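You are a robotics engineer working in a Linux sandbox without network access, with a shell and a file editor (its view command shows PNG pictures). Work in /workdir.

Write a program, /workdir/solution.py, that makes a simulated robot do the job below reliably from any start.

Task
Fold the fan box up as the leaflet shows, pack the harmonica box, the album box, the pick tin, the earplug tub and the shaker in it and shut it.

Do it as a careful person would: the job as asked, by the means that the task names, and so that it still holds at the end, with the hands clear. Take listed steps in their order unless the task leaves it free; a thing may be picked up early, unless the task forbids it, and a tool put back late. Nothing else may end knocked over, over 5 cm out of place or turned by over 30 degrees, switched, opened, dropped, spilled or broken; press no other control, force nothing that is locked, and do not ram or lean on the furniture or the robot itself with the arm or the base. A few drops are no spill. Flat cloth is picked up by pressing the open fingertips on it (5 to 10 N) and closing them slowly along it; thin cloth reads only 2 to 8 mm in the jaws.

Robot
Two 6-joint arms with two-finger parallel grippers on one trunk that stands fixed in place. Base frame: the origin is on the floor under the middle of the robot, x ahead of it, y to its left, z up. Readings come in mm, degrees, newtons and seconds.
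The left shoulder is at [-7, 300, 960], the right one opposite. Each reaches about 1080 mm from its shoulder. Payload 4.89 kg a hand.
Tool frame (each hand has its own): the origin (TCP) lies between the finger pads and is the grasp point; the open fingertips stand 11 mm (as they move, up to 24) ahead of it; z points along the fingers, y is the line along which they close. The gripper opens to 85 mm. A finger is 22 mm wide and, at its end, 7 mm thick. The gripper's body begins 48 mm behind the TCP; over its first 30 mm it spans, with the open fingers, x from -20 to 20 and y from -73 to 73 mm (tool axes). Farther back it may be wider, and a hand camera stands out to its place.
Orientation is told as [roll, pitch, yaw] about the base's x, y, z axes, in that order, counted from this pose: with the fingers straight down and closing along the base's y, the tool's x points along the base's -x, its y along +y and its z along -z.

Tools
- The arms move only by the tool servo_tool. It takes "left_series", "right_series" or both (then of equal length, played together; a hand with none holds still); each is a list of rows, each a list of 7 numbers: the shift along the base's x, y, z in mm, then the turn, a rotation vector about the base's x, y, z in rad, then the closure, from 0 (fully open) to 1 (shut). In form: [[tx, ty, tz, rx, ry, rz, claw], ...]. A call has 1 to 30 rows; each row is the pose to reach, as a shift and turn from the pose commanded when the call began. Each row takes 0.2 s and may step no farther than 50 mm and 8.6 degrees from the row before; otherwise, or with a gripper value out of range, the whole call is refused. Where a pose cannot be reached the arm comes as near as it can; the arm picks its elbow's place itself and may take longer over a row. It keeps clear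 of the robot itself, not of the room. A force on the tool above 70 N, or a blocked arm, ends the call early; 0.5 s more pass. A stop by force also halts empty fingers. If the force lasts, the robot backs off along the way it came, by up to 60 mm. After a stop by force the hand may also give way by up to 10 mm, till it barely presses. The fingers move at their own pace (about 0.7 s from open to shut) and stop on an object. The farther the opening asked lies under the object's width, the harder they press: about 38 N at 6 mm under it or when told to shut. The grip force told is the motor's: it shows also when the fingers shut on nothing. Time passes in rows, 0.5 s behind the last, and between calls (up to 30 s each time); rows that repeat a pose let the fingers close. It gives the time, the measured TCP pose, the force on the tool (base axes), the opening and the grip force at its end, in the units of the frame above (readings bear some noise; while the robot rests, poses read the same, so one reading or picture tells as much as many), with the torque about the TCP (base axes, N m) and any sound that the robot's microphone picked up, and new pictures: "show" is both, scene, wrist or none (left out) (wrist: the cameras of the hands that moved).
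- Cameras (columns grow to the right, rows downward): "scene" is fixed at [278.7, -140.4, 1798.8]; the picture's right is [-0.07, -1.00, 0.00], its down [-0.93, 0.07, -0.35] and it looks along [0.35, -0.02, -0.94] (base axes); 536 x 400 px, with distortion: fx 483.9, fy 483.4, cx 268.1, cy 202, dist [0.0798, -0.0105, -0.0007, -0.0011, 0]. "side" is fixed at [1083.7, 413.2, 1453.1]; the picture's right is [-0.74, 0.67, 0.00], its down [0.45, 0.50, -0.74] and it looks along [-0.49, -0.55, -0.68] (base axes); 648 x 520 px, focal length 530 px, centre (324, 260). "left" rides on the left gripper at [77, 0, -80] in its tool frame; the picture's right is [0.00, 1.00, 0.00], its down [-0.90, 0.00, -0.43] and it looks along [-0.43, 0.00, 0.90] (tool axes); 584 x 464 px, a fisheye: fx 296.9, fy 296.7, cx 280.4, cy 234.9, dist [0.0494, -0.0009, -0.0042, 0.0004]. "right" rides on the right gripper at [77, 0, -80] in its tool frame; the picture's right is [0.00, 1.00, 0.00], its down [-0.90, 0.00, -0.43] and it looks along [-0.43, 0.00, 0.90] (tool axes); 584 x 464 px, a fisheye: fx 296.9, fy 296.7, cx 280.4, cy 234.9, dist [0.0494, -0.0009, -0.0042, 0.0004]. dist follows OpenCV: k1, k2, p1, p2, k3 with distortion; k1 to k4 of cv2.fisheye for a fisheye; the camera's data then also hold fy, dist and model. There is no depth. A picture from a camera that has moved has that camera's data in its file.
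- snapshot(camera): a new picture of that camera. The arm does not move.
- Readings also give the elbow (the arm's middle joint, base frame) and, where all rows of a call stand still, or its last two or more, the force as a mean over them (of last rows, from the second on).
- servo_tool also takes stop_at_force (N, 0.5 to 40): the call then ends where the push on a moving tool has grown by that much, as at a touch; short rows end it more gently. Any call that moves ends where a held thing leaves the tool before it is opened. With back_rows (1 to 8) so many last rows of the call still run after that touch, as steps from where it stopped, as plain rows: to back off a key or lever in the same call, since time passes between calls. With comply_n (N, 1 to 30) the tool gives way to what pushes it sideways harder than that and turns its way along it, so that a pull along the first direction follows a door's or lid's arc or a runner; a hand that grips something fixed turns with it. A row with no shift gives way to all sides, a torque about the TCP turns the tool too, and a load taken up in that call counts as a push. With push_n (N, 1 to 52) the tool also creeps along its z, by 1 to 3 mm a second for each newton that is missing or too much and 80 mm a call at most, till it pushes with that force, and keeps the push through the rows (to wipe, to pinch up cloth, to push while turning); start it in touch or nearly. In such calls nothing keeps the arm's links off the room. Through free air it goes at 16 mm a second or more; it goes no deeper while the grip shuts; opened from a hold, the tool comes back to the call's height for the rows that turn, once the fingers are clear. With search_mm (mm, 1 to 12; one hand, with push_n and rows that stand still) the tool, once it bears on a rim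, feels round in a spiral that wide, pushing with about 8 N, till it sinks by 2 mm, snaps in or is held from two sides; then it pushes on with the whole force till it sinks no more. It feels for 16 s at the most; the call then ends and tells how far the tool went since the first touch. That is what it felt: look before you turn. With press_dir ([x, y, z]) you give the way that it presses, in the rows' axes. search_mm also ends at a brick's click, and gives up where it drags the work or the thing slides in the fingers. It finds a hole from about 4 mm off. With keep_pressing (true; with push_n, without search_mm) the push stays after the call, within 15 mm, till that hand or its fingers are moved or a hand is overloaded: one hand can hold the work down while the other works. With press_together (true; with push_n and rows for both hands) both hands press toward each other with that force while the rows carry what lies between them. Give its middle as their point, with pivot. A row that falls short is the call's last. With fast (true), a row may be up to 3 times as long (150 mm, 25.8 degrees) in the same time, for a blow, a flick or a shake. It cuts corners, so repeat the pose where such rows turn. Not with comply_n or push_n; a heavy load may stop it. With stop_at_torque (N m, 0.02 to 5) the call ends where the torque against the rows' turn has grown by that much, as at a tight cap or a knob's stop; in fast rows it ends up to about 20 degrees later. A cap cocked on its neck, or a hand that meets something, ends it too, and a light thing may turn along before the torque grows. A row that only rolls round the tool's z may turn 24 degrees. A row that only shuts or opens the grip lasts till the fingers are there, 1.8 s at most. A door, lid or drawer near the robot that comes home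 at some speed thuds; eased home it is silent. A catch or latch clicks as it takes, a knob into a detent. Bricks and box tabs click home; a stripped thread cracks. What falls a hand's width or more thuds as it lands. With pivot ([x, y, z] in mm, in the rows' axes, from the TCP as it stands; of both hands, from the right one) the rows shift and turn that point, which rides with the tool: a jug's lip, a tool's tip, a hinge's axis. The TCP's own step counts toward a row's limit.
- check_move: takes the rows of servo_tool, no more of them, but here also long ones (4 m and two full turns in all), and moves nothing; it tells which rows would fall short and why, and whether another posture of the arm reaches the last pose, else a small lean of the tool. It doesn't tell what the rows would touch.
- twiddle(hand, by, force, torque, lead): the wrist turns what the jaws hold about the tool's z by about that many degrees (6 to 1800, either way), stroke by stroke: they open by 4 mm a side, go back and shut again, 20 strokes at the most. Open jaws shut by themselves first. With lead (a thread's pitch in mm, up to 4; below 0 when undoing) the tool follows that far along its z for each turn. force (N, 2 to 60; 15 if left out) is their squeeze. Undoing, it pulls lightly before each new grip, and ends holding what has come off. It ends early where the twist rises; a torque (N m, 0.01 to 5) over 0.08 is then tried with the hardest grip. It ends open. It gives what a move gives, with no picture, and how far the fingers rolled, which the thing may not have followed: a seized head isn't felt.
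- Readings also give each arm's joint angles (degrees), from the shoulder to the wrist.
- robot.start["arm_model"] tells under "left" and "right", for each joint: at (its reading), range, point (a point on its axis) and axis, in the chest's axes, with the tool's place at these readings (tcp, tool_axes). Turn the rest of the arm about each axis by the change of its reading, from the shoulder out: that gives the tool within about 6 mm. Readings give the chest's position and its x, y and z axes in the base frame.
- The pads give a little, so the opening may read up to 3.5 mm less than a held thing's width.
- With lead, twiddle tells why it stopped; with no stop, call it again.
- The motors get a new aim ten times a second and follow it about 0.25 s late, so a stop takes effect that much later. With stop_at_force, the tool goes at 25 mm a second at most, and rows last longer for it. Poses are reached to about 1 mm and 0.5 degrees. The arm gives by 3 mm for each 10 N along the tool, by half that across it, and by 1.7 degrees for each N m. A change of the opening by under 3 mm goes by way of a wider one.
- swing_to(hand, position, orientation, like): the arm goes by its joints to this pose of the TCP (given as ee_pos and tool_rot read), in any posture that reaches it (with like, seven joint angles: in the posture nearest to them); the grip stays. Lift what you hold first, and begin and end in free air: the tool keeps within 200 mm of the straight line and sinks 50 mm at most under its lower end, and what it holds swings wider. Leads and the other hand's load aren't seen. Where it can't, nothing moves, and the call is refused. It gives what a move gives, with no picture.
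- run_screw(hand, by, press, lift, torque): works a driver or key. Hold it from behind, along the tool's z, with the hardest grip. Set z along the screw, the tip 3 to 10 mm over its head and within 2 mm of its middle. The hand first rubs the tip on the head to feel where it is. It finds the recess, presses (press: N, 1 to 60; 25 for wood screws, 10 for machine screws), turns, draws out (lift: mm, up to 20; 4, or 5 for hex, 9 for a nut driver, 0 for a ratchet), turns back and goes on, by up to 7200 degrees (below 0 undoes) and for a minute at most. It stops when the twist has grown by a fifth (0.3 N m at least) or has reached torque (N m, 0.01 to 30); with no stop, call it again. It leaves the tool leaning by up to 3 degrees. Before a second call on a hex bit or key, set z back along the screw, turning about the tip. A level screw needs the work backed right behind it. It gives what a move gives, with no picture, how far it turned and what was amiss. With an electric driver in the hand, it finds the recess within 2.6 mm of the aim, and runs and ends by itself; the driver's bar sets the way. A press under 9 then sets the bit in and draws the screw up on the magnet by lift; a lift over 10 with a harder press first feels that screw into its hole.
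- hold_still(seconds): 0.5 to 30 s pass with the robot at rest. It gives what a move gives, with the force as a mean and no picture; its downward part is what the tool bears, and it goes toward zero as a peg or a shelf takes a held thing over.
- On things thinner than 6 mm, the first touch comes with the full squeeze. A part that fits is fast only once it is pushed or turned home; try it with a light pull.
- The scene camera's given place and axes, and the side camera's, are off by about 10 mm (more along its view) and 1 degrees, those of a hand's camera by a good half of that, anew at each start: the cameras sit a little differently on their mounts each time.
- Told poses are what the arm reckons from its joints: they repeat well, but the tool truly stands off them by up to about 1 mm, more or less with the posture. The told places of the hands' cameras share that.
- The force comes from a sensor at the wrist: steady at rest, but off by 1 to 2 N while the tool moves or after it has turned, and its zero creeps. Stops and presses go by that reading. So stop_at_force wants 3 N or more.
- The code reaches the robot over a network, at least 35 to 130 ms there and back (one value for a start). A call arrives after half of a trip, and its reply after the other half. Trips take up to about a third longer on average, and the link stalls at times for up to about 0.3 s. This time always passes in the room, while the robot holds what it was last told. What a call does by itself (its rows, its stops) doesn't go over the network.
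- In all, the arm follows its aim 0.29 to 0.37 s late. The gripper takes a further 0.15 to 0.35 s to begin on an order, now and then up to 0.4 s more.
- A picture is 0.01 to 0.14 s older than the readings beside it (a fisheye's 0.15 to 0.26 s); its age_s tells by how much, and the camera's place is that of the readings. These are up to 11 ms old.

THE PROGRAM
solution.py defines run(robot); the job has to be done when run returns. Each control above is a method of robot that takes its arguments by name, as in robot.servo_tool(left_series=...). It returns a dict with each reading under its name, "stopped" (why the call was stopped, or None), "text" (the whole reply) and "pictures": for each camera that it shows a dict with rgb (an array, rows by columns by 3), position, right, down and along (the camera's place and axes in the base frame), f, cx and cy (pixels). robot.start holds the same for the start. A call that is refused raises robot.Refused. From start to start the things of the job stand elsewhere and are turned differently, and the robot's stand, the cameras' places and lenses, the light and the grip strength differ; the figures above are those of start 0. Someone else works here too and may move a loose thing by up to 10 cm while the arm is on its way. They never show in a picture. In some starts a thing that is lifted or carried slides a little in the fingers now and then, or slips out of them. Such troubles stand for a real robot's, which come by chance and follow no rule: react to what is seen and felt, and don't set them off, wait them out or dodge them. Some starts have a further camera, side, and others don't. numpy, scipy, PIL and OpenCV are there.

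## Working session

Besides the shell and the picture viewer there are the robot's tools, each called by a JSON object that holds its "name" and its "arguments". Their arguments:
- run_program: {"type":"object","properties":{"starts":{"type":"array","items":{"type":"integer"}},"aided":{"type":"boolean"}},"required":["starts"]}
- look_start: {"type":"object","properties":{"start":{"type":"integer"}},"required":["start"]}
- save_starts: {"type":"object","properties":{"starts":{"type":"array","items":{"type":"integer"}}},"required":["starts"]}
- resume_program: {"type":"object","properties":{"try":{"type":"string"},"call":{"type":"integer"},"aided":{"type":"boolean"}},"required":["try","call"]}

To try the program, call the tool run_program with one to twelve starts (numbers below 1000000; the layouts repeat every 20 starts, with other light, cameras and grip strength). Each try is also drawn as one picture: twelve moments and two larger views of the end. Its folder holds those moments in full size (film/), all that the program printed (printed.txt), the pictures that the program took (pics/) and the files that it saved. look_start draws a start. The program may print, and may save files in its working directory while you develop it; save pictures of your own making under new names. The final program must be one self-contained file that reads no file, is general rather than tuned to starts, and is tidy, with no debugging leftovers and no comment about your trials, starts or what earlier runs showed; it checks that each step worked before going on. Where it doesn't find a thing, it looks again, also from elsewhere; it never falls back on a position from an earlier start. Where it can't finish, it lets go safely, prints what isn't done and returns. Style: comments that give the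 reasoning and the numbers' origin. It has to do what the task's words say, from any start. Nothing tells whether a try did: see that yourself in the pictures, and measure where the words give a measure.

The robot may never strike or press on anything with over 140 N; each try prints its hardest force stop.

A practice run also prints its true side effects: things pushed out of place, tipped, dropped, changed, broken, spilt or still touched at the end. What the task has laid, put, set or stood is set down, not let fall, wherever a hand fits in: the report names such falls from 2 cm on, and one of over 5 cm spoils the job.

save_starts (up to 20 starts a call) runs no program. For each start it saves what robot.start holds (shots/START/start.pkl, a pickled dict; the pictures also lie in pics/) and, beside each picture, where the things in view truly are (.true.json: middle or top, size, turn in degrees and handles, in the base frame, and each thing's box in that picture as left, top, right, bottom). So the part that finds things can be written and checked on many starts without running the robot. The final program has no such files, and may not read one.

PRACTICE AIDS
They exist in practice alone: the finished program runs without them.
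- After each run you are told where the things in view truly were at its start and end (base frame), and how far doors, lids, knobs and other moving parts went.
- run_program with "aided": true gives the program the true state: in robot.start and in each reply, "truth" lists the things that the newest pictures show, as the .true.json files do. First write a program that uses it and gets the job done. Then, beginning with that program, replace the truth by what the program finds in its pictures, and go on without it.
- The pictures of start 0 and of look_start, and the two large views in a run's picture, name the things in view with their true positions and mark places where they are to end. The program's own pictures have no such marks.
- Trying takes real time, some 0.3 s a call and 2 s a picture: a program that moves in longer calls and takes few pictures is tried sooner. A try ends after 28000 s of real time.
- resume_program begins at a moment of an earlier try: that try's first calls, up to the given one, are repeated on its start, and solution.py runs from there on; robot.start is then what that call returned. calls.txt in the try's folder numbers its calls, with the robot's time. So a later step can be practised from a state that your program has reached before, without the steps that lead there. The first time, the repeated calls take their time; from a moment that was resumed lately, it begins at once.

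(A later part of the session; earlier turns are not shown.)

```bash
cd /workdir && for r in 3 17; do echo == $r; grep -E "STEP|TROUBLE|ANGLE|TRACK|THINGS|SHORT|!" runs/027_start$r/log.txt | cut -c1-190; done
```

```text
== 3
STEP survey 0
   THINGS 5 survey:715 har[0.2 1.1] sha[0.2 1.1] ear- alb[ 0.7 -0.4] pic[ 1.2 -0.4]
STEP fold_sides 14
   TRACK 18 fold_side:878 True [(264, np.float64(0.99)), (264, np.float64(0.99))] err [-0.3  0.2 -0.1  0.1]
   TRACK 29 fold_up:870 True [(280, np.float64(0.99)), (280, np.float64(0.99))] err [ 0.8  0.5 -0.1 -0. ]
   ANGLE 29 ('side', -1) 92.0 true 93.2 
   THINGS 31 seek:770 har[0.7 0.7] sha[0.2 1.2] ear[1.2 0.2] alb[ 0.7 -0.3] pic[ 0.7 -0.3]
   TRACK 33 slide_box:893 True [(217, np.float64(0.96)), (217, np.float64(0.96))] err [ 0.8 -0.  -0.1  0. ]
   TRACK 41 slide_box:893 True [(152, np.float64(0.96)), (152, np.float64(0.96))] err [ 0.9  0.4 -0.1 -0.1]
   TRACK 46 fold_side:878 True [(139, np.float64(0.99)), (139, np.float64(0.99))] err [ 1.2  0.8 -0.1  0. ]
   TRACK 57 fold_up:870 True [(160, np.float64(0.97)), (161, np.float64(0.98))] err [ 0.9  0.4 -0.1 -0. ]
   ANGLE 57 ('side', 1) 92.0 true 92.5 
STEP fold_ears 57
   TRACK 60 fold_ears:953 True [(158, np.float64(0.96)), (158, np.float64(0.96))] err [ 0.8  0.4 -0.1 -0. ]
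   TRACK 70 fold_ears:959 True [(80, np.float64(0.95)), (80, np.float64(0.95))] err [ 0.8 -1.6 -0.1  0.1]
   ANGLE 70 ('ear', 1, 1) 92.0 true 92.3 
   ANGLE 70 ('ear', -1, 1) 92.0 true 92.4 
   TRACK 72 fold_ears:951 True [(115, np.float64(0.85)), (115, np.float64(0.85))] err [-0.5  0.1 -0.1 -0.1]
   TRACK 75 fold_ears:953 True [(110, np.float64(0.83)), (110, np.float64(0.83))] err [-0.1  0.2 -0.1 -0.1]
   TRACK 85 fold_ears:959 True [(89, np.float64(0.76)), (89, np.float64(0.76))] err [-0.   0.1 -0.1 -0. ]
   ANGLE 85 ('ear', 1, -1) 94.0 true 93.7 
   ANGLE 85 ('ear', -1, -1) 92.0 true 91.5 
STEP roll_front_wall 85
   ! 106 ['heard: click, click']
STEP fold_wings_and_flap 108
   THINGS 110 seek:770 har[0.7 0.8] sha[0.2 1.3] ear[1.2 0.3] alb[ 0.7 -0.2] pic[ 0.7 -0.2]
   TRACK 112 slide_box:893 True [(113, np.float64(0.74)), (154, np.float64(0.98))] err [ 1.9  0.2 -0.1  0.2]
   TRACK 120 slide_box:893 True [(103, np.float64(0.97)), (103, np.float64(0.98))] err [ 1.7  0.1 -0.1 -0.1]
   TRACK 125 fold_wings_and_flap:1031 True [(80, np.float64(0.95)), (80, np.float64(0.95))] err [-0.1  1.7 -0.1 -0.1]
   TRACK 135 fold_up:870 True [(81, np.float64(0.96)), (81, np.float64(0.96))] err [ 0.2  1.9 -0.1 -0.1]
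   ANGLE 135 ('wing', -1) 46.0 true 47.6 
   TRACK 139 fold_wings_and_flap:1031 True [(79, np.float64(0.95)), (79, np.float64(0.95))] err [ 1.   1.9 -0.1 -0. ]
   TRACK 149 fold_up:870 True [(78, np.float64(0.96)), (78, np.float64(0.96))] err [ 0.5  2.1 -0.1 -0. ]
   ANGLE 149 ('wing', 1) 50.0 true 51.6 
   TRACK 153 fold_wings_and_flap:1038 True [(85, np.float64(0.99)), (85, np.float64(0.99))] err [ 1.1  1.1 -0.1  0. ]
   TRACK 164 fold_up:870 True [(66, np.float64(0.89)), (66, np.float64(0.89))] err [-0.8 -0.2 -0.1 -0.1]
   ANGLE 164 flap 120.0 true 100.2 WRONG
STEP raise_back_wall 164
   TRACK 166 raise_back_wall:1054 True [(79, np.float64(0.98)), (79, np.float64(0.98))] err [ 0.9 -0.7 -0.1  0.3]
   TRACK 176 raise_back_wall:1067 True [(208, np.float64(0.99)), (209, np.float64(0.99))] err [ 0.4 -0.9 -0.1 -0.1]
   ANGLE 176 back wall 36.0 true 36.9 
STEP pack 177
   TRACK 179 pack:1174 True [(108, np.float64(0.96)), (108, np.float64(0.96))] err [ 1.1  0.2 -0.1  0.1]
   THINGS 179 pack:1174 har- sha- ear[1.2 1.5] alb[0.7 1. ] pic[0.7 2.5]
   THINGS 181 pick_up:1128 har[0.2 0.6] sha[-0.3 -1.4] ear[0.7 0.1] alb- pic-
   TRACK 186 carry_in:1160 True [(75, np.float64(0.88)), (74, np.float64(0.87))] err [ 1.  -0.4 -0.1 -0.1]
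   TRACK 192 pack:1174 True [(108, np.float64(0.96)), (108, np.float64(0.96))] err [ 1.   0.3 -0.1  0.1]
   THINGS 192 pack:1174 har[1.2 0.9] sha- ear[1.2 1.4] alb[0.7 0.9] pic[0.7 2.4]
   THINGS 194 pick_up:1128 har- sha[0.2 1.1] ear- alb- pic-
   TRACK 199 carry_in:1160 True [(134, np.float64(0.98)), (134, np.float64(0.98))] err [ 1.4  0.4 -0.1  0.1]
   TRACK 205 pack:1174 True [(107, np.float64(0.96)), (107, np.float64(0.96))] err [ 1.1  0.3 -0.1  0.1]
   THINGS 205 pack:1174 har[1.2 1.2] sha[1.7 1.2] ear[1.2 1.7] alb[0.7 1.7] pic[1.2 3.2]
   THINGS 207 pick_up:1128 har- sha- ear[0.7 0.6] alb[0.2 0.6] pic[1.2 0.6]
   TRACK 212 carry_in:1160 True [(113, np.float64(0.98)), (113, np.float64(0.98))] err [ 0.4  0.4 -0.1  0. ]
   TRACK 218 pack:1174 True [(113, np.float64(0.97)), (113, np.float64(0.97))] err [ 1.   0.2 -0.1  0.1]
   THINGS 218 pack:1174 har[1.2 1. ] sha[1.2 1. ] ear[2.2 1. ] alb[0.7 1.5] pic[0.7 3. ]
   THINGS 220 pick_up:1128 har- sha- ear- alb[ 1.2 -0.3] pic[4.2 1.2]
   TRACK 225 carry_in:1160 True [(102, np.float64(0.95)), (102, np.float64(0.95))] err [ 1.  -0.4 -0.1  0. ]
   ! 227 ["stopped in row 13 (right hand): the force on the tool changed by as much as was asked; the commanded pose now lies on the row's line, as far along as the tool got"]
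   TRACK 231 pack:1174 True [(119, np.float64(0.97)), (118, np.float64(0.97))] err [ 0.9  0.1 -0.1  0.1]
   THINGS 231 pack:1174 har[1.2 0.9] sha[1.2 1.9] ear[2.2 0.4] alb[0.7 0.4] pic[0.2 2.9]
   THINGS 233 pick_up:1128 har- sha- ear- alb[ 3.2 17.9] pic[-0.8  0.9]
   TRACK 238 carry_in:1160 True [(79, np.float64(0.99)), (79, np.float64(0.99))] err [ 0.9  0.2 -0.1  0.1]
   ! 240 ["stopped in row 13 (right hand): the force on the tool changed by as much as was asked; the commanded pose now lies on the row's line, as far along as the tool got"]
   TRACK 244 pack:1174 True [(111, np.float64(0.97)), (113, np.float64(0.97))] err [ 1.4  0.2 -0.1  0.1]
   THINGS 244 pack:1174 har[1.7 1.1] sha[1.7 1.6] ear[ 2.2 -0.4] alb[1.2 0.6] pic[1.2 0.6]
STEP shut 244
   TRACK 246 swing_lid_over:1222 True [(140, np.float64(0.97)), (173, np.float64(0.98))] err [-0.2 -2.1 -0.1  0.1]
   TRACK 265 shut:1279 True [(146, np.float64(0.99)), (146, np.float64(0.99))] err [-0.   0.4 -0.1 -0. ]
   ANGLE 265 lid 88.0 true 90.8 
== 17
STEP survey 0
   THINGS 5 survey:715 har[-0.8  1.8] sha[-1.3  2.3] ear[-1.3  1.8] alb[-1.8  1.8] pic[-0.3  3.3]
STEP fold_sides 14
   TRACK 18 fold_side:878 True [(244, np.float64(0.99)), (244, np.float64(0.99))] err [ 0.3  2.4  0.  -0. ]
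   TRACK 29 fold_up:870 True [(255, np.float64(0.98)), (255, np.float64(0.98))] err [1.2 1.9 0.  0. ]
   ANGLE 29 ('side', -1) 120.0 true 90.9 WRONG
   THINGS 31 seek:770 har[-1.8  1.4] sha[-0.8  2.4] ear- alb[-1.8  1.4] pic[-1.3  2.9]
   THINGS 33 seek:770 ear[-1.3  1.7]
   TRACK 35 slide_box:893 True [(218, np.float64(0.99)), (218, np.float64(0.99))] err [ 0.4  1.6  0.  -0.2]
   TRACK 43 slide_box:893 True [(122, np.float64(0.98)), (122, np.float64(0.98))] err [-0.2  1.9  0.  -0.2]
   TRACK 48 fold_side:878 True [(165, np.float64(0.98)), (165, np.float64(0.98))] err [ 0.4  2.2  0.  -0.1]
   TRACK 59 fold_up:870 True [(189, np.float64(0.98)), (189, np.float64(0.98))] err [ 0.8  2.3  0.  -0.2]
   ANGLE 59 ('side', 1) 92.0 true 91.7 
STEP fold_ears 59
   TRACK 62 fold_ears:953 True [(195, np.float64(0.98)), (196, np.float64(0.98))] err [ 0.4  2.4  0.  -0.1]
   TRACK 72 fold_ears:959 True [(64, np.float64(0.96)), (64, np.float64(0.96))] err [ 0.2  0.2  0.  -0.2]
   ANGLE 72 ('ear', 1, 1) 90.0 true 91.2 
   ANGLE 72 ('ear', -1, 1) 92.0 true 91.4 
   TRACK 74 fold_ears:951 True [(111, np.float64(0.92)), (111, np.float64(0.92))] err [-3.8 -2.4  0.  -0. ]
   TRACK 77 fold_ears:953 True [(114, np.float64(0.93)), (113, np.float64(0.93))] err [-2.9 -2.5  0.  -0.1]
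   TRACK 87 fold_ears:959 True [(94, np.float64(0.9)), (94, np.float64(0.9))] err [-3.5 -2.6  0.  -0. ]
   ANGLE 87 ('ear', 1, -1) 88.0 true 89.5 
   ANGLE 87 ('ear', -1, -1) 90.0 true 92.3 
STEP roll_front_wall 87
TROUBLE Trouble('the inner wall did not roll over')
   ! 104 ["stopped in row 2 (right hand): the force on the tool changed by as much as was asked; the commanded pose now lies on the row's line, as far along as the tool got"]
```

```bash
cd /workdir && sed -n '/STEP roll_front/,$p' runs/027_start17/log.txt | cut -c1-230; echo; sed -n '/STEP roll_front/,/STEP fold_wings/p' runs/027_start3/log.txt | cut -c1-230; echo;  sed -n '/STEP shut/,$p' runs/027_start2/log.txt | cut -c1-260
```

```text
STEP roll_front_wall 87
88 t=201 lift_edge:830 L[ 0.2 45.4  3.3] g0 F[-5.4  1.3 30.4] R[   0.6 -138.8    8.9] g0 F[-4.  -4.3  0.8] | LS=84 LFE=92 RFE=90 LBE=91 RBE=91 box[712, 74, 741] 0
89 t=203 lift_edge:831 L[ 0.2 45.4  3.3] g0 F[-4.1  1.  29.4] R[  -0.2 -139.1    2.4] g0 F[-6.6 -4.3  6.7] | LS=84 LFE=92 RFE=90 LBE=91 RBE=91 box[712, 74, 741] 0
90 t=205 lift_edge:834 L[ 0.3 45.5  3.3] g0 F[-4.5  1.1 29.6] R[  -0.  -214.6    0.4] g0 F[-3.9 -4.1  0.2] | LS=84 RS=87 LFE=92 LBE=91 RBE=91 box[712, 74, 741] 0
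91 t=207 lift_edge:838 L[ 0.4 45.5  3.3] g0 F[-5.   5.2 29.6] R[  -0.4 -206.6    0.5] g0 F[ -6.1 -13.7   2.9] | LS=84 RS=87 LFE=92 LBE=91 RBE=91 box[712, 74, 741] 0
92 t=211 lift_edge:841 L[ 0.7 46.   3.2] g0 F[-4.   6.1 29.3] R[   0.4 -188.5   38.2] g0 F[ -7.  -15.5   7.7] | LS=84 RS=87 LFE=92 LBE=91 RBE=91 WT=17 IW=34 box[712, 75, 741] 0
93 t=214 lift_edge:844 L[ 0.7 45.8  3.4] g0 F[-3.   1.9 29.4] R[   0.  -217.3    2.6] g0 F[-4.1 -4.1  0.6] | LS=84 RS=87 LFE=92 LBE=91 RBE=91 FW=1 WT=3 IW=12 box[712, 75, 741] 0
95 t=225 roll_front_wall:976 L[ 0.8 45.9  3.4] g0 F[-2.1  1.9 29. ] R[  0.1 -68.2  73.1] g0 F[ 0.3 -1.9  3.3] | LS=84 LFE=92 RFE=90 LBE=91 RBE=91 FW=91 WT=21 IW=37 box[712, 75, 741] 0
96 t=226 roll_front_wall:983 L[ 0.8 46.   3.4] g0 F[-1.9  1.8 29. ] R[  0.1 -92.7  72.8] g50 F[-1.4 -0.9  2.9] | LS=84 LFE=92 RFE=94 LBE=91 RBE=91 FW=91 WT=20 IW=35 box[712, 75, 741] 0
97 t=228 roll_front_wall:983 L[ 0.8 46.   3.4] g0 F[-1.9  1.7 29. ] R[  0.1 -84.2  53.8] g51 F[-0.6 -0.1  4.8] | LS=84 LFE=93 RFE=94 LBE=91 RBE=91 FW=91 WT=40 IW=50 box[712, 75, 741] 0
98 t=230 roll_front_wall:983 L[ 0.9 46.   3.4] g0 F[-1.9  1.8 29. ] R[  0.1 -80.1  44.6] g42 F[-0.6  0.5  5.5] | LS=84 LFE=95 RFE=92 LBE=91 RBE=91 FW=91 WT=55 IW=52 box[712, 75, 741] 0
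99 t=231 roll_front_wall:983 L[ 0.9 46.   3.4] g0 F[-1.9  1.8 29.1] R[  0.5 -81.8  34.1] g34 F[-0.   1.2  4.6] | LS=88 LFE=94 RFE=94 LBE=91 RBE=91 FW=90 WT=74 IW=54 box[712, 75, 741] 0
100 t=233 roll_front_wall:983 L[ 0.9 46.   3.4] g0 F[-1.9  1.7 29.1] R[  0.1 -85.5  28.1] g22 F[0.4 2.2 5.4] | LS=89 LFE=90 RFE=90 LBE=91 RBE=91 FW=88 WT=90 IW=59 box[712, 75, 741] 0
101 t=234 roll_front_wall:983 L[ 0.9 45.8  3.4] g0 F[-1.6  1.6 28.9] R[ -0.4 -87.6  26.1] g17 F[-0.7  6.8  5.5] | LS=90 LFE=90 RFE=90 LBE=91 RBE=91 FW=89 WT=93 IW=67 box[712, 75, 741] 0
102 t=235 roll_front_wall:983 L[ 0.9 45.7  3.4] g0 F[-1.5  1.3 29. ] R[ -0.4 -88.2  26.6] g16 F[-1.5 10.3  5. ] | LS=90 LFE=90 RFE=90 LBE=91 RBE=91 FW=89 WT=88 IW=76 box[712, 74, 741] 0
103 t=236 roll_front_wall:983 L[ 0.9 45.6  3.4] g0 F[-1.4  1.2 29.1] R[ -0.4 -88.4  26.6] g16 F[-1.5 10.   5.3] | LS=90 LFE=90 RFE=90 LBE=91 RBE=91 FW=89 WT=86 IW=77 box[713, 74, 741] 0
TROUBLE Trouble('the inner wall did not roll over')
   ! 104 ["stopped in row 2 (right hand): the force on the tool changed by as much as was asked; the commanded pose now lies on the row's line, as far along as the tool got"]
104 t=238 set_down:1145 R[  0.8 -88.7  26.9] g15 F[-0.3 -0.8  1.5] | LS=90 LFE=90 RFE=90 LBE=91 RBE=91 FW=89 WT=84 IW=82 box[713, 74, 741] 0
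105 t=240 set_down:1146 R[  0.8 -88.   27.3] g23 F[0.4 1.3 2.9] | LS=90 LFE=90 RFE=90 LBE=91 RBE=91 FW=88 WT=83 IW=70 box[713, 74, 741] 0
106 t=241 set_down:1147 R[  0.6 -88.6  89.3] g23 F[ 0.6 -0.1 -0.5] | LS=90 LFE=89 RFE=89 LBE=91 RBE=91 FW=51 WT=49 IW=42 box[714, 73, 741] 0
107 t=244 let_go:1303 L[ 2.3 45.8  4.2] g16 F[-1.3  1.4  4.2] R[ -0.4 -88.5  88.3] g38 F[ 0.4 -0.3  0.1] | LS=90 LFE=89 RFE=89 LBE=91 RBE=91 FW=51 WT=49 IW=42 box[714, 74, 741] 0
108 t=247 let_go:1304 L[  1.8  45.7 148.3] g15 F[-0.1  1.6 -0.5] R[ -0.1 -88.8 149.6] g38 F[0.2 0.4 0. ] | LS=90 LFE=89 RFE=89 LBE=91 RBE=91 FW=51 WT=49 IW=42 box[714, 74, 741] 0
real Wed Dec 23 03:40:08 2026 432

STEP roll_front_wall 85
86 t=202 lift_edge:830 L[ 0.  44.8  3.7] g0 F[-7.6  0.7 36.1] R[   0.3 -139.6    9. ] g0 F[-0.9  1.3 -1.8] | LS=86 LFE=92 RFE=94 LBE=92 RBE=92 box[526, 52, 741] 0
87 t=203 lift_edge:831 L[ 0.  44.8  3.7] g0 F[-6.5  0.9 35.2] R[   0.9 -139.8    2.6] g0 F[-2.5  0.9  6.5] | LS=86 LFE=92 RFE=94 LBE=92 RBE=92 box[526, 52, 741] 0
88 t=206 lift_edge:834 L[ 0.1 44.8  3.7] g0 F[-6.4  0.9 35.9] R[   0.2 -214.7    0.4] g0 F[-0.7  1.3 -1.4] | LS=86 RS=83 LFE=91 LBE=92 RBE=92 box[526, 52, 741] 0
89 t=208 lift_edge:838 L[ 0.1 44.8  3.6] g0 F[-6.5  6.1 36. ] R[  -0.  -208.4    0.3] g0 F[ -1.2 -12.3  -1.1] | LS=86 RS=83 LFE=91 LBE=92 RBE=92 box[526, 52, 741] 0
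90 t=212 lift_edge:841 L[ 0.2 45.3  3.8] g0 F[-5.5  7.3 36.1] R[   0.6 -189.6   39.1] g0 F[-3.4 -9.6  5.6] | LS=86 RS=83 LFE=91 LBE=92 RBE=92 WT=13 IW=41 box[526, 52, 741] 0
91 t=214 lift_edge:844 L[ 0.3 45.3  3.9] g0 F[-6.9  3.3 36.6] R[   0.3 -217.5    3.5] g0 F[-0.8  1.4 -1.7] | LS=86 RS=83 LFE=91 LBE=92 RBE=92 WT=-1 IW=15 box[526, 52, 741] 0
93 t=225 roll_front_wall:976 L[ 0.5 45.2  3.9] g0 F[-6.3  2.7 36.2] R[  0.6 -67.8  73.1] g0 F[0.7 0.2 3.3] | LS=86 LFE=91 RFE=94 LBE=92 RBE=92 FW=88 WT=12 IW=54 box[526, 52, 741] 0
94 t=227 roll_front_wall:983 L[ 0.5 45.2  3.9] g0 F[-6.4  2.8 36.1] R[  0.3 -92.   73.1] g50 F[0.4 1.1 3.3] | LS=86 LFE=92 RFE=94 LBE=92 RBE=92 FW=90 WT=11 IW=54 box[527, 52, 741] 0
95 t=229 roll_front_wall:983 L[ 0.5 45.2  3.9] g0 F[-6.3  2.5 36.2] R[  0.6 -84.8  53.4] g50 F[ 0.7 -0.6  3.6] | LS=86 LFE=92 RFE=94 LBE=92 RBE=92 FW=91 WT=14 IW=80 box[527, 52, 741] 0
96 t=231 roll_front_wall:983 L[ 0.5 45.2  3.9] g0 F[-6.2  2.3 36.4] R[  0.5 -80.3  43.1] g43 F[ 1.1 -0.3  3.9] | LS=86 LFE=92 RFE=94 LBE=92 RBE=92 FW=91 WT=13 IW=97 box[527, 52, 741] 0
97 t=233 roll_front_wall:983 L[ 0.6 45.2  3.9] g0 F[-6.1  2.4 36. ] R[  0.2 -81.1  32.8] g34 F[0.5 0.2 5.4] | LS=86 LFE=92 RFE=90 LBE=92 RBE=92 FW=90 WT=10 IW=117 box[527, 52, 741] 0
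98 t=234 roll_front_wall:983 L[ 0.7 45.1  3.9] g0 F[-5.9  2.2 35.7] R[  0.3 -84.6  29.7] g26 F[-0.9  8.5  7.9] | LS=86 LFE=90 RFE=90 LBE=92 RBE=92 FW=90 WT=18 IW=121 box[527, 52, 741] 0
99 t=236 roll_front_wall:983 L[ 0.7 45.1  3.9] g0 F[-5.5  2.2 35.4] R[  0.5 -88.6  29.1] g19 F[-2.5  7.6 12.9] | LS=86 LFE=90 RFE=90 LBE=92 RBE=92 FW=90 WT=29 IW=124 box[527, 52, 741] 0
100 t=237 roll_front_wall:983 L[ 0.7 45.   3.9] g0 F[-5.7  2.2 35.5] R[  0.5 -90.9  27. ] g14 F[-1.3  7.6  8.2] | LS=87 LFE=90 RFE=90 LBE=92 RBE=92 FW=90 WT=42 IW=125 box[527, 52, 741] 0
101 t=239 roll_front_wall:983 L[ 0.8 45.   3.4] g0 F[-5.8  2.2 35.5] R[  0.7 -93.2  24.8] g9 F[-1.8  2.9  4. ] | LS=88 LFE=90 RFE=90 LBE=92 RBE=92 FW=91 WT=56 IW=123 box[527, 52, 741] 0
102 t=244 seat_tabs:1004 L[ 1.2 44.6  3.4] g0 F[-4.3  0.4 35.5] R[ 59.4 -91.8  23.7] g13 F[-2.1  3.7  0.1] | LS=88 RS=88 RFE=90 LBE=92 RBE=92 FW=90 WT=48 IW=123 box[527, 51, 741] 0
103 t=249 seat_tabs:1005 L[-70.  -92.9  59.8] g0 F[ 1.7  1.9 -2.1] | LS=88 RS=88 LFE=90 RFE=90 LBE=92 RBE=92 FW=90 WT=49 IW=122 box[529, 50, 742] 0
104 t=251 seat_tabs:1008 L[-70.  -92.3  52.6] g0 F[-2.2  4.9 23.6] | LS=88 RS=88 LFE=90 RFE=90 LBE=92 RBE=92 FW=90 WT=70 IW=105 box[529, 50, 742] 1
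105 t=253 seat_tabs:1009 L[-70.  -91.9  52.5] g0 F[-2.3  6.1 23.2] R[ 61.3 -93.6  23.2] g10 F[ 2.4 -1.8  0.2] | LS=88 RS=88 LFE=90 RFE=90 LBE=92 RBE=92 FW=90 WT=71 IW=109 box[528, 51, 742] 1
   ! 106 ['heard: click, click']
106 t=256 seat_tabs:1010 L[-69.9 -93.   51.6] g0 F[-0.5  3.2 20.4] R[ 60.9 -93.2  23.7] g14 F[0.2 0.2 0.2] | LS=89 RS=89 LFE=90 RFE=90 LBE=92 RBE=92 FW=90 WT=82 IW=97 box[528, 51, 743] 1
107 t=258 seat_tabs:1013 L[-69.8 -93.   51.6] g0 F[-0.4  3.  20.3] R[ 60.7 -93.2  23.9] g30 F[0.7 0.5 0.2] | LS=89 RS=89 LFE=90 RFE=90 LBE=92 RBE=92 FW=90 WT=82 IW=97 box[528, 50, 743] 1
108 t=262 seat_tabs:1014 L[-40.  249.9 130.6] g0 F[-0.2  0.   0.4] R[ 61.3 -93.3  74.6] g30 F[0.2 0.6 0. ] | RS=89 LFE=90 RFE=90 FW=90 WT=82 IW=97 box[528, 50, 742] 1
STEP fold_wings_and_flap 108

STEP shut 246
247 t=560 swing_lid_over:1221 L[-80.  400.3 200. ] g85 F[ 3.   0.9 -0.7] R[ -0.  -93.7  89.9] g30 F[-0.1 -0.  -0.6] | LS=89 RS=89 LFE=90 RFE=90 RBE=92 FW=90 WT=81 IW=98 FL=100 box[528, -30, 741] 0
   TRACK 248 swing_lid_over:1222 True [(141, np.float64(0.96)), (121, np.float64(0.98))] err [-0.9 -1.7 -0.5  0.1]
249 t=562 swing_lid_over:1223 L[-83.7 359.5  58. ] g85 F[ 3.4  1.6 -0.9] R[ -0.6 -93.7  28. ] g30 F[-0.1  0.4 -0.8] | LS=89 RS=89 LFE=90 RFE=90 FW=90 WT=81 IW=98 LW=49 FL=100 box[528, -30, 741] 0
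250 t=564 swing_lid_over:1224 R[ -0.6 -93.7  27.5] g10 F[-0.2 -0.   0.2] | LS=89 RS=89 LFE=90 RFE=90 FW=90 WT=81 IW=100 LW=49 FL=100 box[528, -33, 741] 0
252 t=572 swing_lid_over:1228 L[-83.4  45.1 172.1] g85 F[ 3.4  1.4 -1.3] | LS=89 LFE=90 RFE=90 FW=90 WT=81 IW=100 LID=20 LW=49 FL=100 box[528, -33, 741] 1
253 t=575 swing_lid_over:1229 R[ -0.6 -93.7  28.2] g30 F[-0.2  0.3 -0.7] | LS=89 LFE=90 RFE=90 FW=90 WT=79 IW=100 LID=20 LW=49 FL=100 box[528, -33, 741] 0
254 t=576 swing_lid_over:1230 R[ -0.9 -93.9  70.3] g30 F[-0.4  0.2 -0.7] | LS=89 LFE=90 RFE=90 FW=90 WT=79 IW=100 LID=20 LW=49 FL=100 box[528, -33, 741] 0
255 t=579 tuck_wings:1236 R[138.3  31.4 171.9] g14 F[ 1.   0.5 -0.5] | LS=89 RS=89 LBE=93 RBE=92 BW=91 LID=20 LW=49 RW=50 FL=100 box[528, -34, 741] 1
256 t=582 tuck_wings:1239 L[-43.4  44.7 171.4] g85 F[-9.4  0.1 -0. ] R[ 95.9  31.2 172.9] g15 F[12.9 -0.  -1.1] | LS=89 RS=89 LBE=92 RBE=92 BW=91 LID=16 LW=74 RW=123 FL=100 box[541, -44, 741] 8
257 t=585 tuck_wings:1245 L[-40.5  -3.  141.3] g85 F[-3.4  4.2 11.4] R[ 95.  -16.3 132.1] g14 F[11.8  0.2 -0.8] | LS=88 RS=89 RFE=90 LBE=92 WT=79 LID=46 LW=72 RW=132 FL=100 box[541, -47, 743] 9
258 t=588 tuck_wings:1245 L[-37.1 -19.7 132.4] g85 F[-7.  15.7 51.8] R[ 92.1 -33.1 102.5] g14 F[ 5.6 -1.  -1.5] | LS=88 RS=89 RFE=90 WT=75 IW=104 LID=46 LW=72 RW=126 FL=101 box[544, -65, 741] 7
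TROUBLE Trouble('a wing has caught on a side')
259 t=589 let_go:1303 L[-37.4 -19.1 133.7] g85 F[-1.   1.8  2.2] R[ 92.1 -34.8 101.7] g29 F[ 6.9 -1.3 -3.9] | LS=88 RS=89 RFE=90 WT=74 IW=105 LID=44 LW=71 RW=128 FL=100 box[545, -66, 742] 7
260 t=591 let_go:1304 L[-37.8 -19.  150.8] g85 F[ 0.8  0.8 -0.2] R[ 91.8 -34.  150.1] g30 F[ 5.2 -0.  -4. ] | LS=88 RS=89 RFE=90 LBE=92 WT=74 LID=33 LW=51 RW=131 FL=97 box[563, -81, 753] 10
real Wed Dec 23 03:40:07 2026 884
```

```bash
cd /workdir && for r in 1 2; do echo == $r; grep -E "TROUBLE|WRONG|False|SHORT|!" runs/027_start$r/log.txt | cut -c1-150;  grep TRACK runs/027_start$r/log.txt | sed 's/np.float64//g' | awk '{print $2,$3}' > /dev/null; grep TRACK runs/027_start$r/log.txt | sed 's/.*TRACK \([0-9]*\) \([a-z_]*\).*err/\1 \2/' | tr '\n' ';' | tr -s ' '; echo; done; for r in 3 1; do sed -n '/STEP shut/,$p' runs/027_start$r/log.txt | sed 's/LS=.*BW/BW/' | cut -c1-260; done
```

```text
== 1
   ! 98 ['stopped in row 3 (right hand): the held thing left the tool; the commanded pose is now the measured one']
   ! 99 ['stopped in row 1 (right hand): the held thing left the tool; the commanded pose is now the measured one']
   ! 106 ['heard: click, click', 'stopped in row 9 (right hand): the held thing left the tool; the commanded pose is now the measured one']
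   ANGLE 167 flap 120.0 true 102.6 WRONG
   ! 260 ['stopped in row 5 (left hand): the held thing left the tool; the commanded pose is now the measured one']
18 fold_side [ 0.1 -0.5 -0.8 0.1];29 fold_up [-0. -0.1 -0.8 0.1];33 slide_box [-0.5 -0.9 -0.8 0. ];41 slide_box [-0.7 -1.3 -0.8 0. ];46 fold_side [-0.1 -1.1 -0.8 0.1];57 fold_up [ 0.6 -0.4 -0.8 0.1];60 fold_ears [ 0.7 -0.5 -0.8 0.1];70 fold_ears [-0.4 -2.6 -0.8 0.1];72 fold_ears [-0.5 -1.4 -0.8 0.3];75 fold_ears [-0.7 -1.1 -0.8 0.4];85 fold_ears [-1.2 -0.9 -0.8 0.3];115 slide_box [ 0.5 -1.1 -0.8 0. ];123 slide_box [ 1. -0.8 -0.8 0.3];128 fold_wings_and_flap [ 0.6 1.9 -0.8 0.2];138 fold_up [ 0.4 1.8 -0.8 0.1];142 fold_wings_and_flap [ 1.2 1.3 -0.8 0.1];152 fold_up [ 1.2 1.4 -0.8 0. ];156 fold_wings_and_flap [ 0.4 -0. -0.8 0.1];167 fold_up [-0.9 -1.6 -0.8 0.1];169 raise_back_wall [-0.7 -1.3 -0.8 0.2];179 raise_back_wall [-0.2 -1.2 -0.8 0.2];182 pack [ 0.5 -0.7 -0.8 0.2];189 carry_in [ 0.6 -0.6 -0.8 -0. ];195 pack [ 0.3 -1. -0.8 0.2];202 carry_in [ 0.5 -0.3 -0.8 -0. ];208 pack [ 0.2 -0.9 -0.8 0.2];215 carry_in [ 0.1 -0.9 -0.8 0.1];221 pack [ 0.3 -0.4 -0.8 0.1];228 carry_in [ 0.6 -0.5 -0.8 -0. ];234 pack [ 0.2 -0.9 -0.8 0.1];241 carry_in [-0.1 -1.1 -0.8 0. ];247 pack [ 0.3 -0.5 -0.8 0.1];249 swing_lid_over [-0. -0.8 -0.8 0.1];269 shut [-1.2 -0.2 -0.8 0.2];
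== 2
   ! 108 ['heard: click, click']
   ANGLE 166 flap 120.0 true 100.5 WRONG
   ! 203 ["stopped in row 13 (right hand): the force on the tool changed by as much as was asked; the commanded pose now lies on the row's line, as fa
   ! 216 ["stopped in row 13 (right hand): the force on the tool changed by as much as was asked; the commanded pose now lies on the row's line, as fa
   ! 229 ["stopped in row 13 (right hand): the force on the tool changed by as much as was asked; the commanded pose now lies on the row's line, as fa
TROUBLE Trouble('a wing has caught on a side')
18 fold_side [ 0.5 0.9 -0.5 0.3];29 fold_up [ 1. 1.1 -0.5 0.3];35 slide_box [ 0.2 0.3 -0.5 0.1];43 slide_box [ 0.6 0.3 -0.5 0.4];48 fold_side [ 1. 0.7 -0.5 0.2];59 fold_up [ 1.2 1.2 -0.5 0.2];62 fold_ears [ 1.3 0.9 -0.5 0.3];72 fold_ears [-0.6 -1.4 -0.5 0.1];74 fold_ears [-0.5 0.3 -0.5 0.2];77 fold_ears [-0.1 0.6 -0.5 0. ];87 fold_ears [-0.4 0.5 -0.5 0.2];114 slide_box [ 0.3 0.9 -0.5 0.2];122 slide_box [ 1.3 0.7 -0.5 0.1];127 fold_wings_and_flap [ 1.2 3.1 -0.5 0.2];137 fold_up [ 1.6 3. -0.5 0.2];141 fold_wings_and_flap [ 1.8 2.6 -0.5 0.2];151 fold_up [ 1.6 2.7 -0.5 0.2];155 fold_wings_and_flap [ 0.7 1.4 -0.5 0.2];166 fold_up [-0.4 -0.4 -0.5 0.3];168 raise_back_wall [ 0.3 0.2 -0.5 0.2];178 raise_back_wall [ 1. 0.3 -0.5 0.3];181 pack [ 0.5 1. -0.5 0.1];188 carry_in [ 0.4 0.9 -0.5 -0.1];194 pack [ 0.5 0.7 -0.5 0.1];201 carry_in [ 0.8 1.3 -0.5 -0. ];207 pack [ 0.6 0.8 -0.5 0.1];214 carry_in [ 0.7 1. -0.5 0. ];220 pack [ 0.5 0.7 -0.5 0.1];227 carry_in [ 0.8 0.4 -0.5 0.1];233 pack [ 0.6 0.7 -0.5 0.1];240 carry_in [ 0.7 0.7 -0.5 0.1];246 pack [ 0.7 1. -0.5 0.2];248 swing_lid_over [-0.9 -1.7 -0.5 0.1];
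STEP shut 244
245 t=560 swing_lid_over:1221 L[-79.6 400.1 200.5] g85 F[-2.4  1.8  0. ] R[ -0.5 -93.3  90.4] g30 F[ 0.2 -0.5 -0.4] | LS=89 RS=89 LFE=90 RFE=90 RBE=92 FW=90 WT=80 IW=100 FL=100 box[527, -30, 741] 0
   TRACK 246 swing_lid_over:1222 True [(140, np.float64(0.97)), (173, np.float64(0.98))] err [-0.2 -2.1 -0.1  0.1]
247 t=562 swing_lid_over:1223 L[-83.8 357.1  67.2] g85 F[-3.   2.4  0. ] R[ -0.3 -92.8  28.3] g30 F[-0.   0.4 -0.7] | LS=89 RS=89 LFE=90 RFE=90 FW=90 WT=80 IW=100 LW=49 FL=100 box[527, -30, 741] 0
248 t=565 swing_lid_over:1224 R[ -0.2 -92.8  27.5] g10 F[ 0.2 -0.1  0. ] | LS=89 RS=89 LFE=90 RFE=90 FW=90 WT=79 IW=101 LW=49 FL=100 box[527, -32, 742] 0
250 t=573 swing_lid_over:1228 L[-83.3  45.5 172.3] g85 F[ 0.3  2.3 -0.3] | LS=89 LFE=90 RFE=90 FW=90 WT=79 IW=101 LID=21 LW=49 FL=100 box[526, -32, 741] 0
251 t=575 swing_lid_over:1229 R[ -0.1 -92.9  28.3] g30 F[ 0.2 -0.2 -0.2] | LS=89 LFE=90 RFE=90 FW=90 WT=78 IW=101 LID=21 LW=49 FL=100 box[526, -32, 741] 0
252 t=576 swing_lid_over:1230 R[  0.  -92.9  69.9] g30 F[ 0.5 -0.3 -0.8] | LS=89 LFE=90 RFE=90 FW=90 WT=78 IW=101 LID=21 LW=49 FL=100 box[526, -32, 742] 0
253 t=579 tuck_wings:1236 R[138.1  32.2 171.7] g14 F[ 0.1 -0.5  0.3] | BW=91 LID=21 LW=49 RW=52 FL=100 box[526, -32, 741] 0
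254 t=582 tuck_wings:1239 L[-43.   45.2 171.7] g85 F[-12.8   2.1   1.1] R[ 97.   30.9 173.1] g14 F[13.1 -1.6 -0.2] | BW=91 LID=18 LW=104 RW=98 FL=100 box[526, -39, 742] 0
255 t=585 tuck_wings:1245 L[-43.1  -3.3 135.8] g85 F[-11.3   2.5   0.7] R[ 96.3 -16.2 132.5] g14 F[12.3 -3.4  0.5] | LS=89 RS=89 RFE=90 LBE=92 WT=78 LID=48 LW=104 RW=98 FL=100 box[526, -38, 742] 0
256 t=588 tuck_wings:1245 L[-42.5 -20.3 106.8] g85 F[-11.2   1.5   1.1] R[ 96.3 -32.7 102.9] g14 F[11.9 -2.3 -0.1] | LS=89 RS=89 LFE=90 RFE=90 WT=78 LID=63 LW=105 RW=98 FL=100 box[526, -37, 741] 0
257 t=590 tuck_wings:1249 L[-69.6 -20.7 106.8] g85 F[ 1.   2.4 -2.4] R[124.2 -31.9 101.4] g14 F[-0.2 -2.2  0.8] | LS=89 RS=89 LFE=90 RFE=90 WT=78 LID=62 LW=86 RW=87 FL=100 box[527, -36, 741] 0
258 t=593 tuck_wings:1250 R[  -0.1 -170.1   61.8] g0 F[ 0.1 -1.9  0.6] | LS=89 LFE=90 RFE=90 FW=90 WT=78 IW=101 LID=62 LW=86 FL=100 box[527, -36, 741] 0
259 t=595 press_lid:1258 L[-69.2 -31.2  64.9] g85 F[ 1.5  1.9 -1.6] | LS=89 LFE=90 RFE=90 FW=90 WT=78 IW=101 LID=78 LW=87 FL=100 box[527, -36, 741] 0
260 t=597 press_lid:1266 L[-68.9 -32.   36.3] g85 F[-0.4  1.7  5.4] | LS=89 LFE=90 RFE=90 FW=90 WT=78 IW=101 LID=90 LW=88 FL=100 box[527, -36, 741] 0
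262 t=610 press_lid:1268 L[-73.3 -31.4  85.2] g85 F[ 0.1  0.4 -0.3] | LS=89 LFE=90 RFE=90 FW=90 WT=78 IW=101 LID=91 LW=88 FL=100 box[527, -37, 741] 0
263 t=612 shut:1277 L[-60.2 220.  169.7] g85 F[-1.7  0.3 -0.4] R[   0.1 -169.8  110.5] g0 F[ 0.3  0.  -0.3] | LFE=90 RFE=90 LBE=92 FW=90 WT=78 IW=101 BW=91 LID=91 FL=100 box[527, -37, 741] 0
   TRACK 265 shut:1279 True [(146, np.float64(0.99)), (146, np.float64(0.99))] err [-0.   0.4 -0.1 -0. ]
   ANGLE 265 lid 88.0 true 90.8 
real Wed Dec 23 03:40:03 2026 920
STEP shut 247
248 t=554 swing_lid_over:1221 L[-80.3 400.  198.8] g85 F[-1.8 -1.7 -1.9] R[ -0.6 -93.6  90.6] g30 F[ 0.3  0.3 -0.4] | LS=89 RS=89 LFE=90 RFE=90 RBE=92 FW=89 WT=84 IW=95 FL=102 box[476, -28, 741] 0
   TRACK 249 swing_lid_over:1222 True [(121, np.float64(0.98)), (122, np.float64(0.99))] err [-0.  -0.8 -0.8  0.1]
250 t=556 swing_lid_over:1223 L[-83.6 357.1  65.7] g85 F[-1.8 -1.4 -1.7] R[ -0.5 -93.3  28.7] g30 F[-0.2  0.   0.4] | LS=89 RS=89 LFE=90 RFE=90 FW=89 WT=84 IW=95 LW=50 FL=102 box[476, -28, 741] 0
251 t=559 swing_lid_over:1224 R[ -0.4 -93.2  27.9] g10 F[0.  0.  0.5] | LS=89 RS=89 LFE=90 RFE=90 FW=90 WT=84 IW=97 LW=50 FL=102 box[476, -29, 742] 0
253 t=566 swing_lid_over:1228 L[-83.4  45.2 170.9] g85 F[-2.2  0.3 -1.4] | RS=89 LFE=90 RFE=90 FW=90 WT=84 IW=97 LID=21 LW=50 FL=102 box[475, -29, 742] 1
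254 t=569 swing_lid_over:1229 R[ -0.5 -93.5  28.7] g30 F[ 0.1  0.3 -0.3] | RS=89 LFE=90 RFE=90 FW=90 WT=82 IW=97 LID=21 LW=50 FL=102 box[475, -29, 741] 1
255 t=570 swing_lid_over:1230 R[ -0.9 -93.6  70.2] g30 F[ 0.1 -0.1 -0.5] | LS=89 LFE=90 RFE=90 FW=90 WT=82 IW=97 LID=21 LW=50 FL=102 box[475, -29, 741] 1
256 t=573 tuck_wings:1236 R[137.6  31.3 172.8] g14 F[-1.5 -0.4 -0.5] | BW=91 LID=21 LW=50 RW=52 FL=102 box[475, -29, 741] 1
257 t=576 tuck_wings:1239 L[-43.4  45.5 170.2] g85 F[-16.1   1.4  -0.3] R[ 97.   30.8 173.9] g14 F[13.6 -2.8 -0.5] | BW=90 LID=19 LW=104 RW=98 FL=102 box[477, -35, 742] 1
258 t=580 tuck_wings:1245 L[-43.6  -3.  135.1] g85 F[-16.    1.6   3.1] R[ 96.2 -17.6 132.7] g14 F[13.  -4.3 -1.5] | LS=89 RS=89 RFE=90 LBE=91 WT=82 LID=47 LW=104 RW=98 FL=102 box[476, -34, 742] 1
259 t=582 tuck_wings:1245 L[-42.7 -20.5 106.5] g85 F[-16.3   1.6   3.3] R[ 96.4 -33.6 103.4] g14 F[10.4 -4.  -3.2] | LS=89 RS=89 LFE=90 RFE=90 WT=82 LID=62 LW=105 RW=98 FL=102 box[477, -33, 742] 1
   ! 260 ['stopped in row 5 (left hand): the held thing left the tool; the commanded pose is now the measured one']
261 t=585 tuck_wings:1249 L[-69.5 -20.9 107.1] g85 F[-2.3 -0.1 -1.6] R[124.3 -31.1 101.7] g14 F[-2.9 -1.8 -0.4] | LS=89 RS=89 LFE=90 RFE=90 WT=82 LID=62 LW=87 RW=87 FL=102 box[476, -33, 741] 1
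262 t=588 tuck_wings:1250 R[   0.4 -169.7   62. ] g0 F[-1.4 -1.2 -0.7] | LS=89 LFE=90 RFE=90 FW=90 WT=82 IW=97 LID=62 LW=87 FL=102 box[476, -33, 741] 1
263 t=590 press_lid:1258 L[-69.  -32.4  64.9] g85 F[-2.9 -0.6  0.6] | LS=89 LFE=90 RFE=90 FW=90 WT=82 IW=97 LID=79 LW=87 FL=102 box[476, -33, 741] 1
264 t=592 press_lid:1266 L[-68.4 -32.6  37.3] g85 F[-0.6  0.8  4.8] | LS=89 LFE=90 RFE=90 FW=90 WT=82 IW=97 LID=90 LW=88 FL=102 box[476, -33, 741] 1
266 t=604 press_lid:1268 L[-73.2 -32.6  85.3] g85 F[-0.2  0.  -0.5] | LS=89 LFE=90 RFE=90 FW=90 WT=82 IW=97 LID=91 LW=88 FL=102 box[476, -33, 741] 1
267 t=607 shut:1277 L[-60.3 219.8 169.7] g85 F[ 0.5 -0.1 -0.5] R[   0.  -169.4  110.2] g0 F[ 0.1 -0.2 -0.2] | LFE=90 RFE=90 LBE=91 FW=90 WT=82 IW=97 BW=90 LID=91 FL=102 box[476, -33, 741] 1
   TRACK 269 shut:1279 True [(146, np.float64(0.99)), (145, np.float64(0.98))] err [-1.2 -0.2 -0.8  0.2]
   ANGLE 269 lid 88.0 true 91.1 
real Wed Dec 23 03:40:05 2026 948
```

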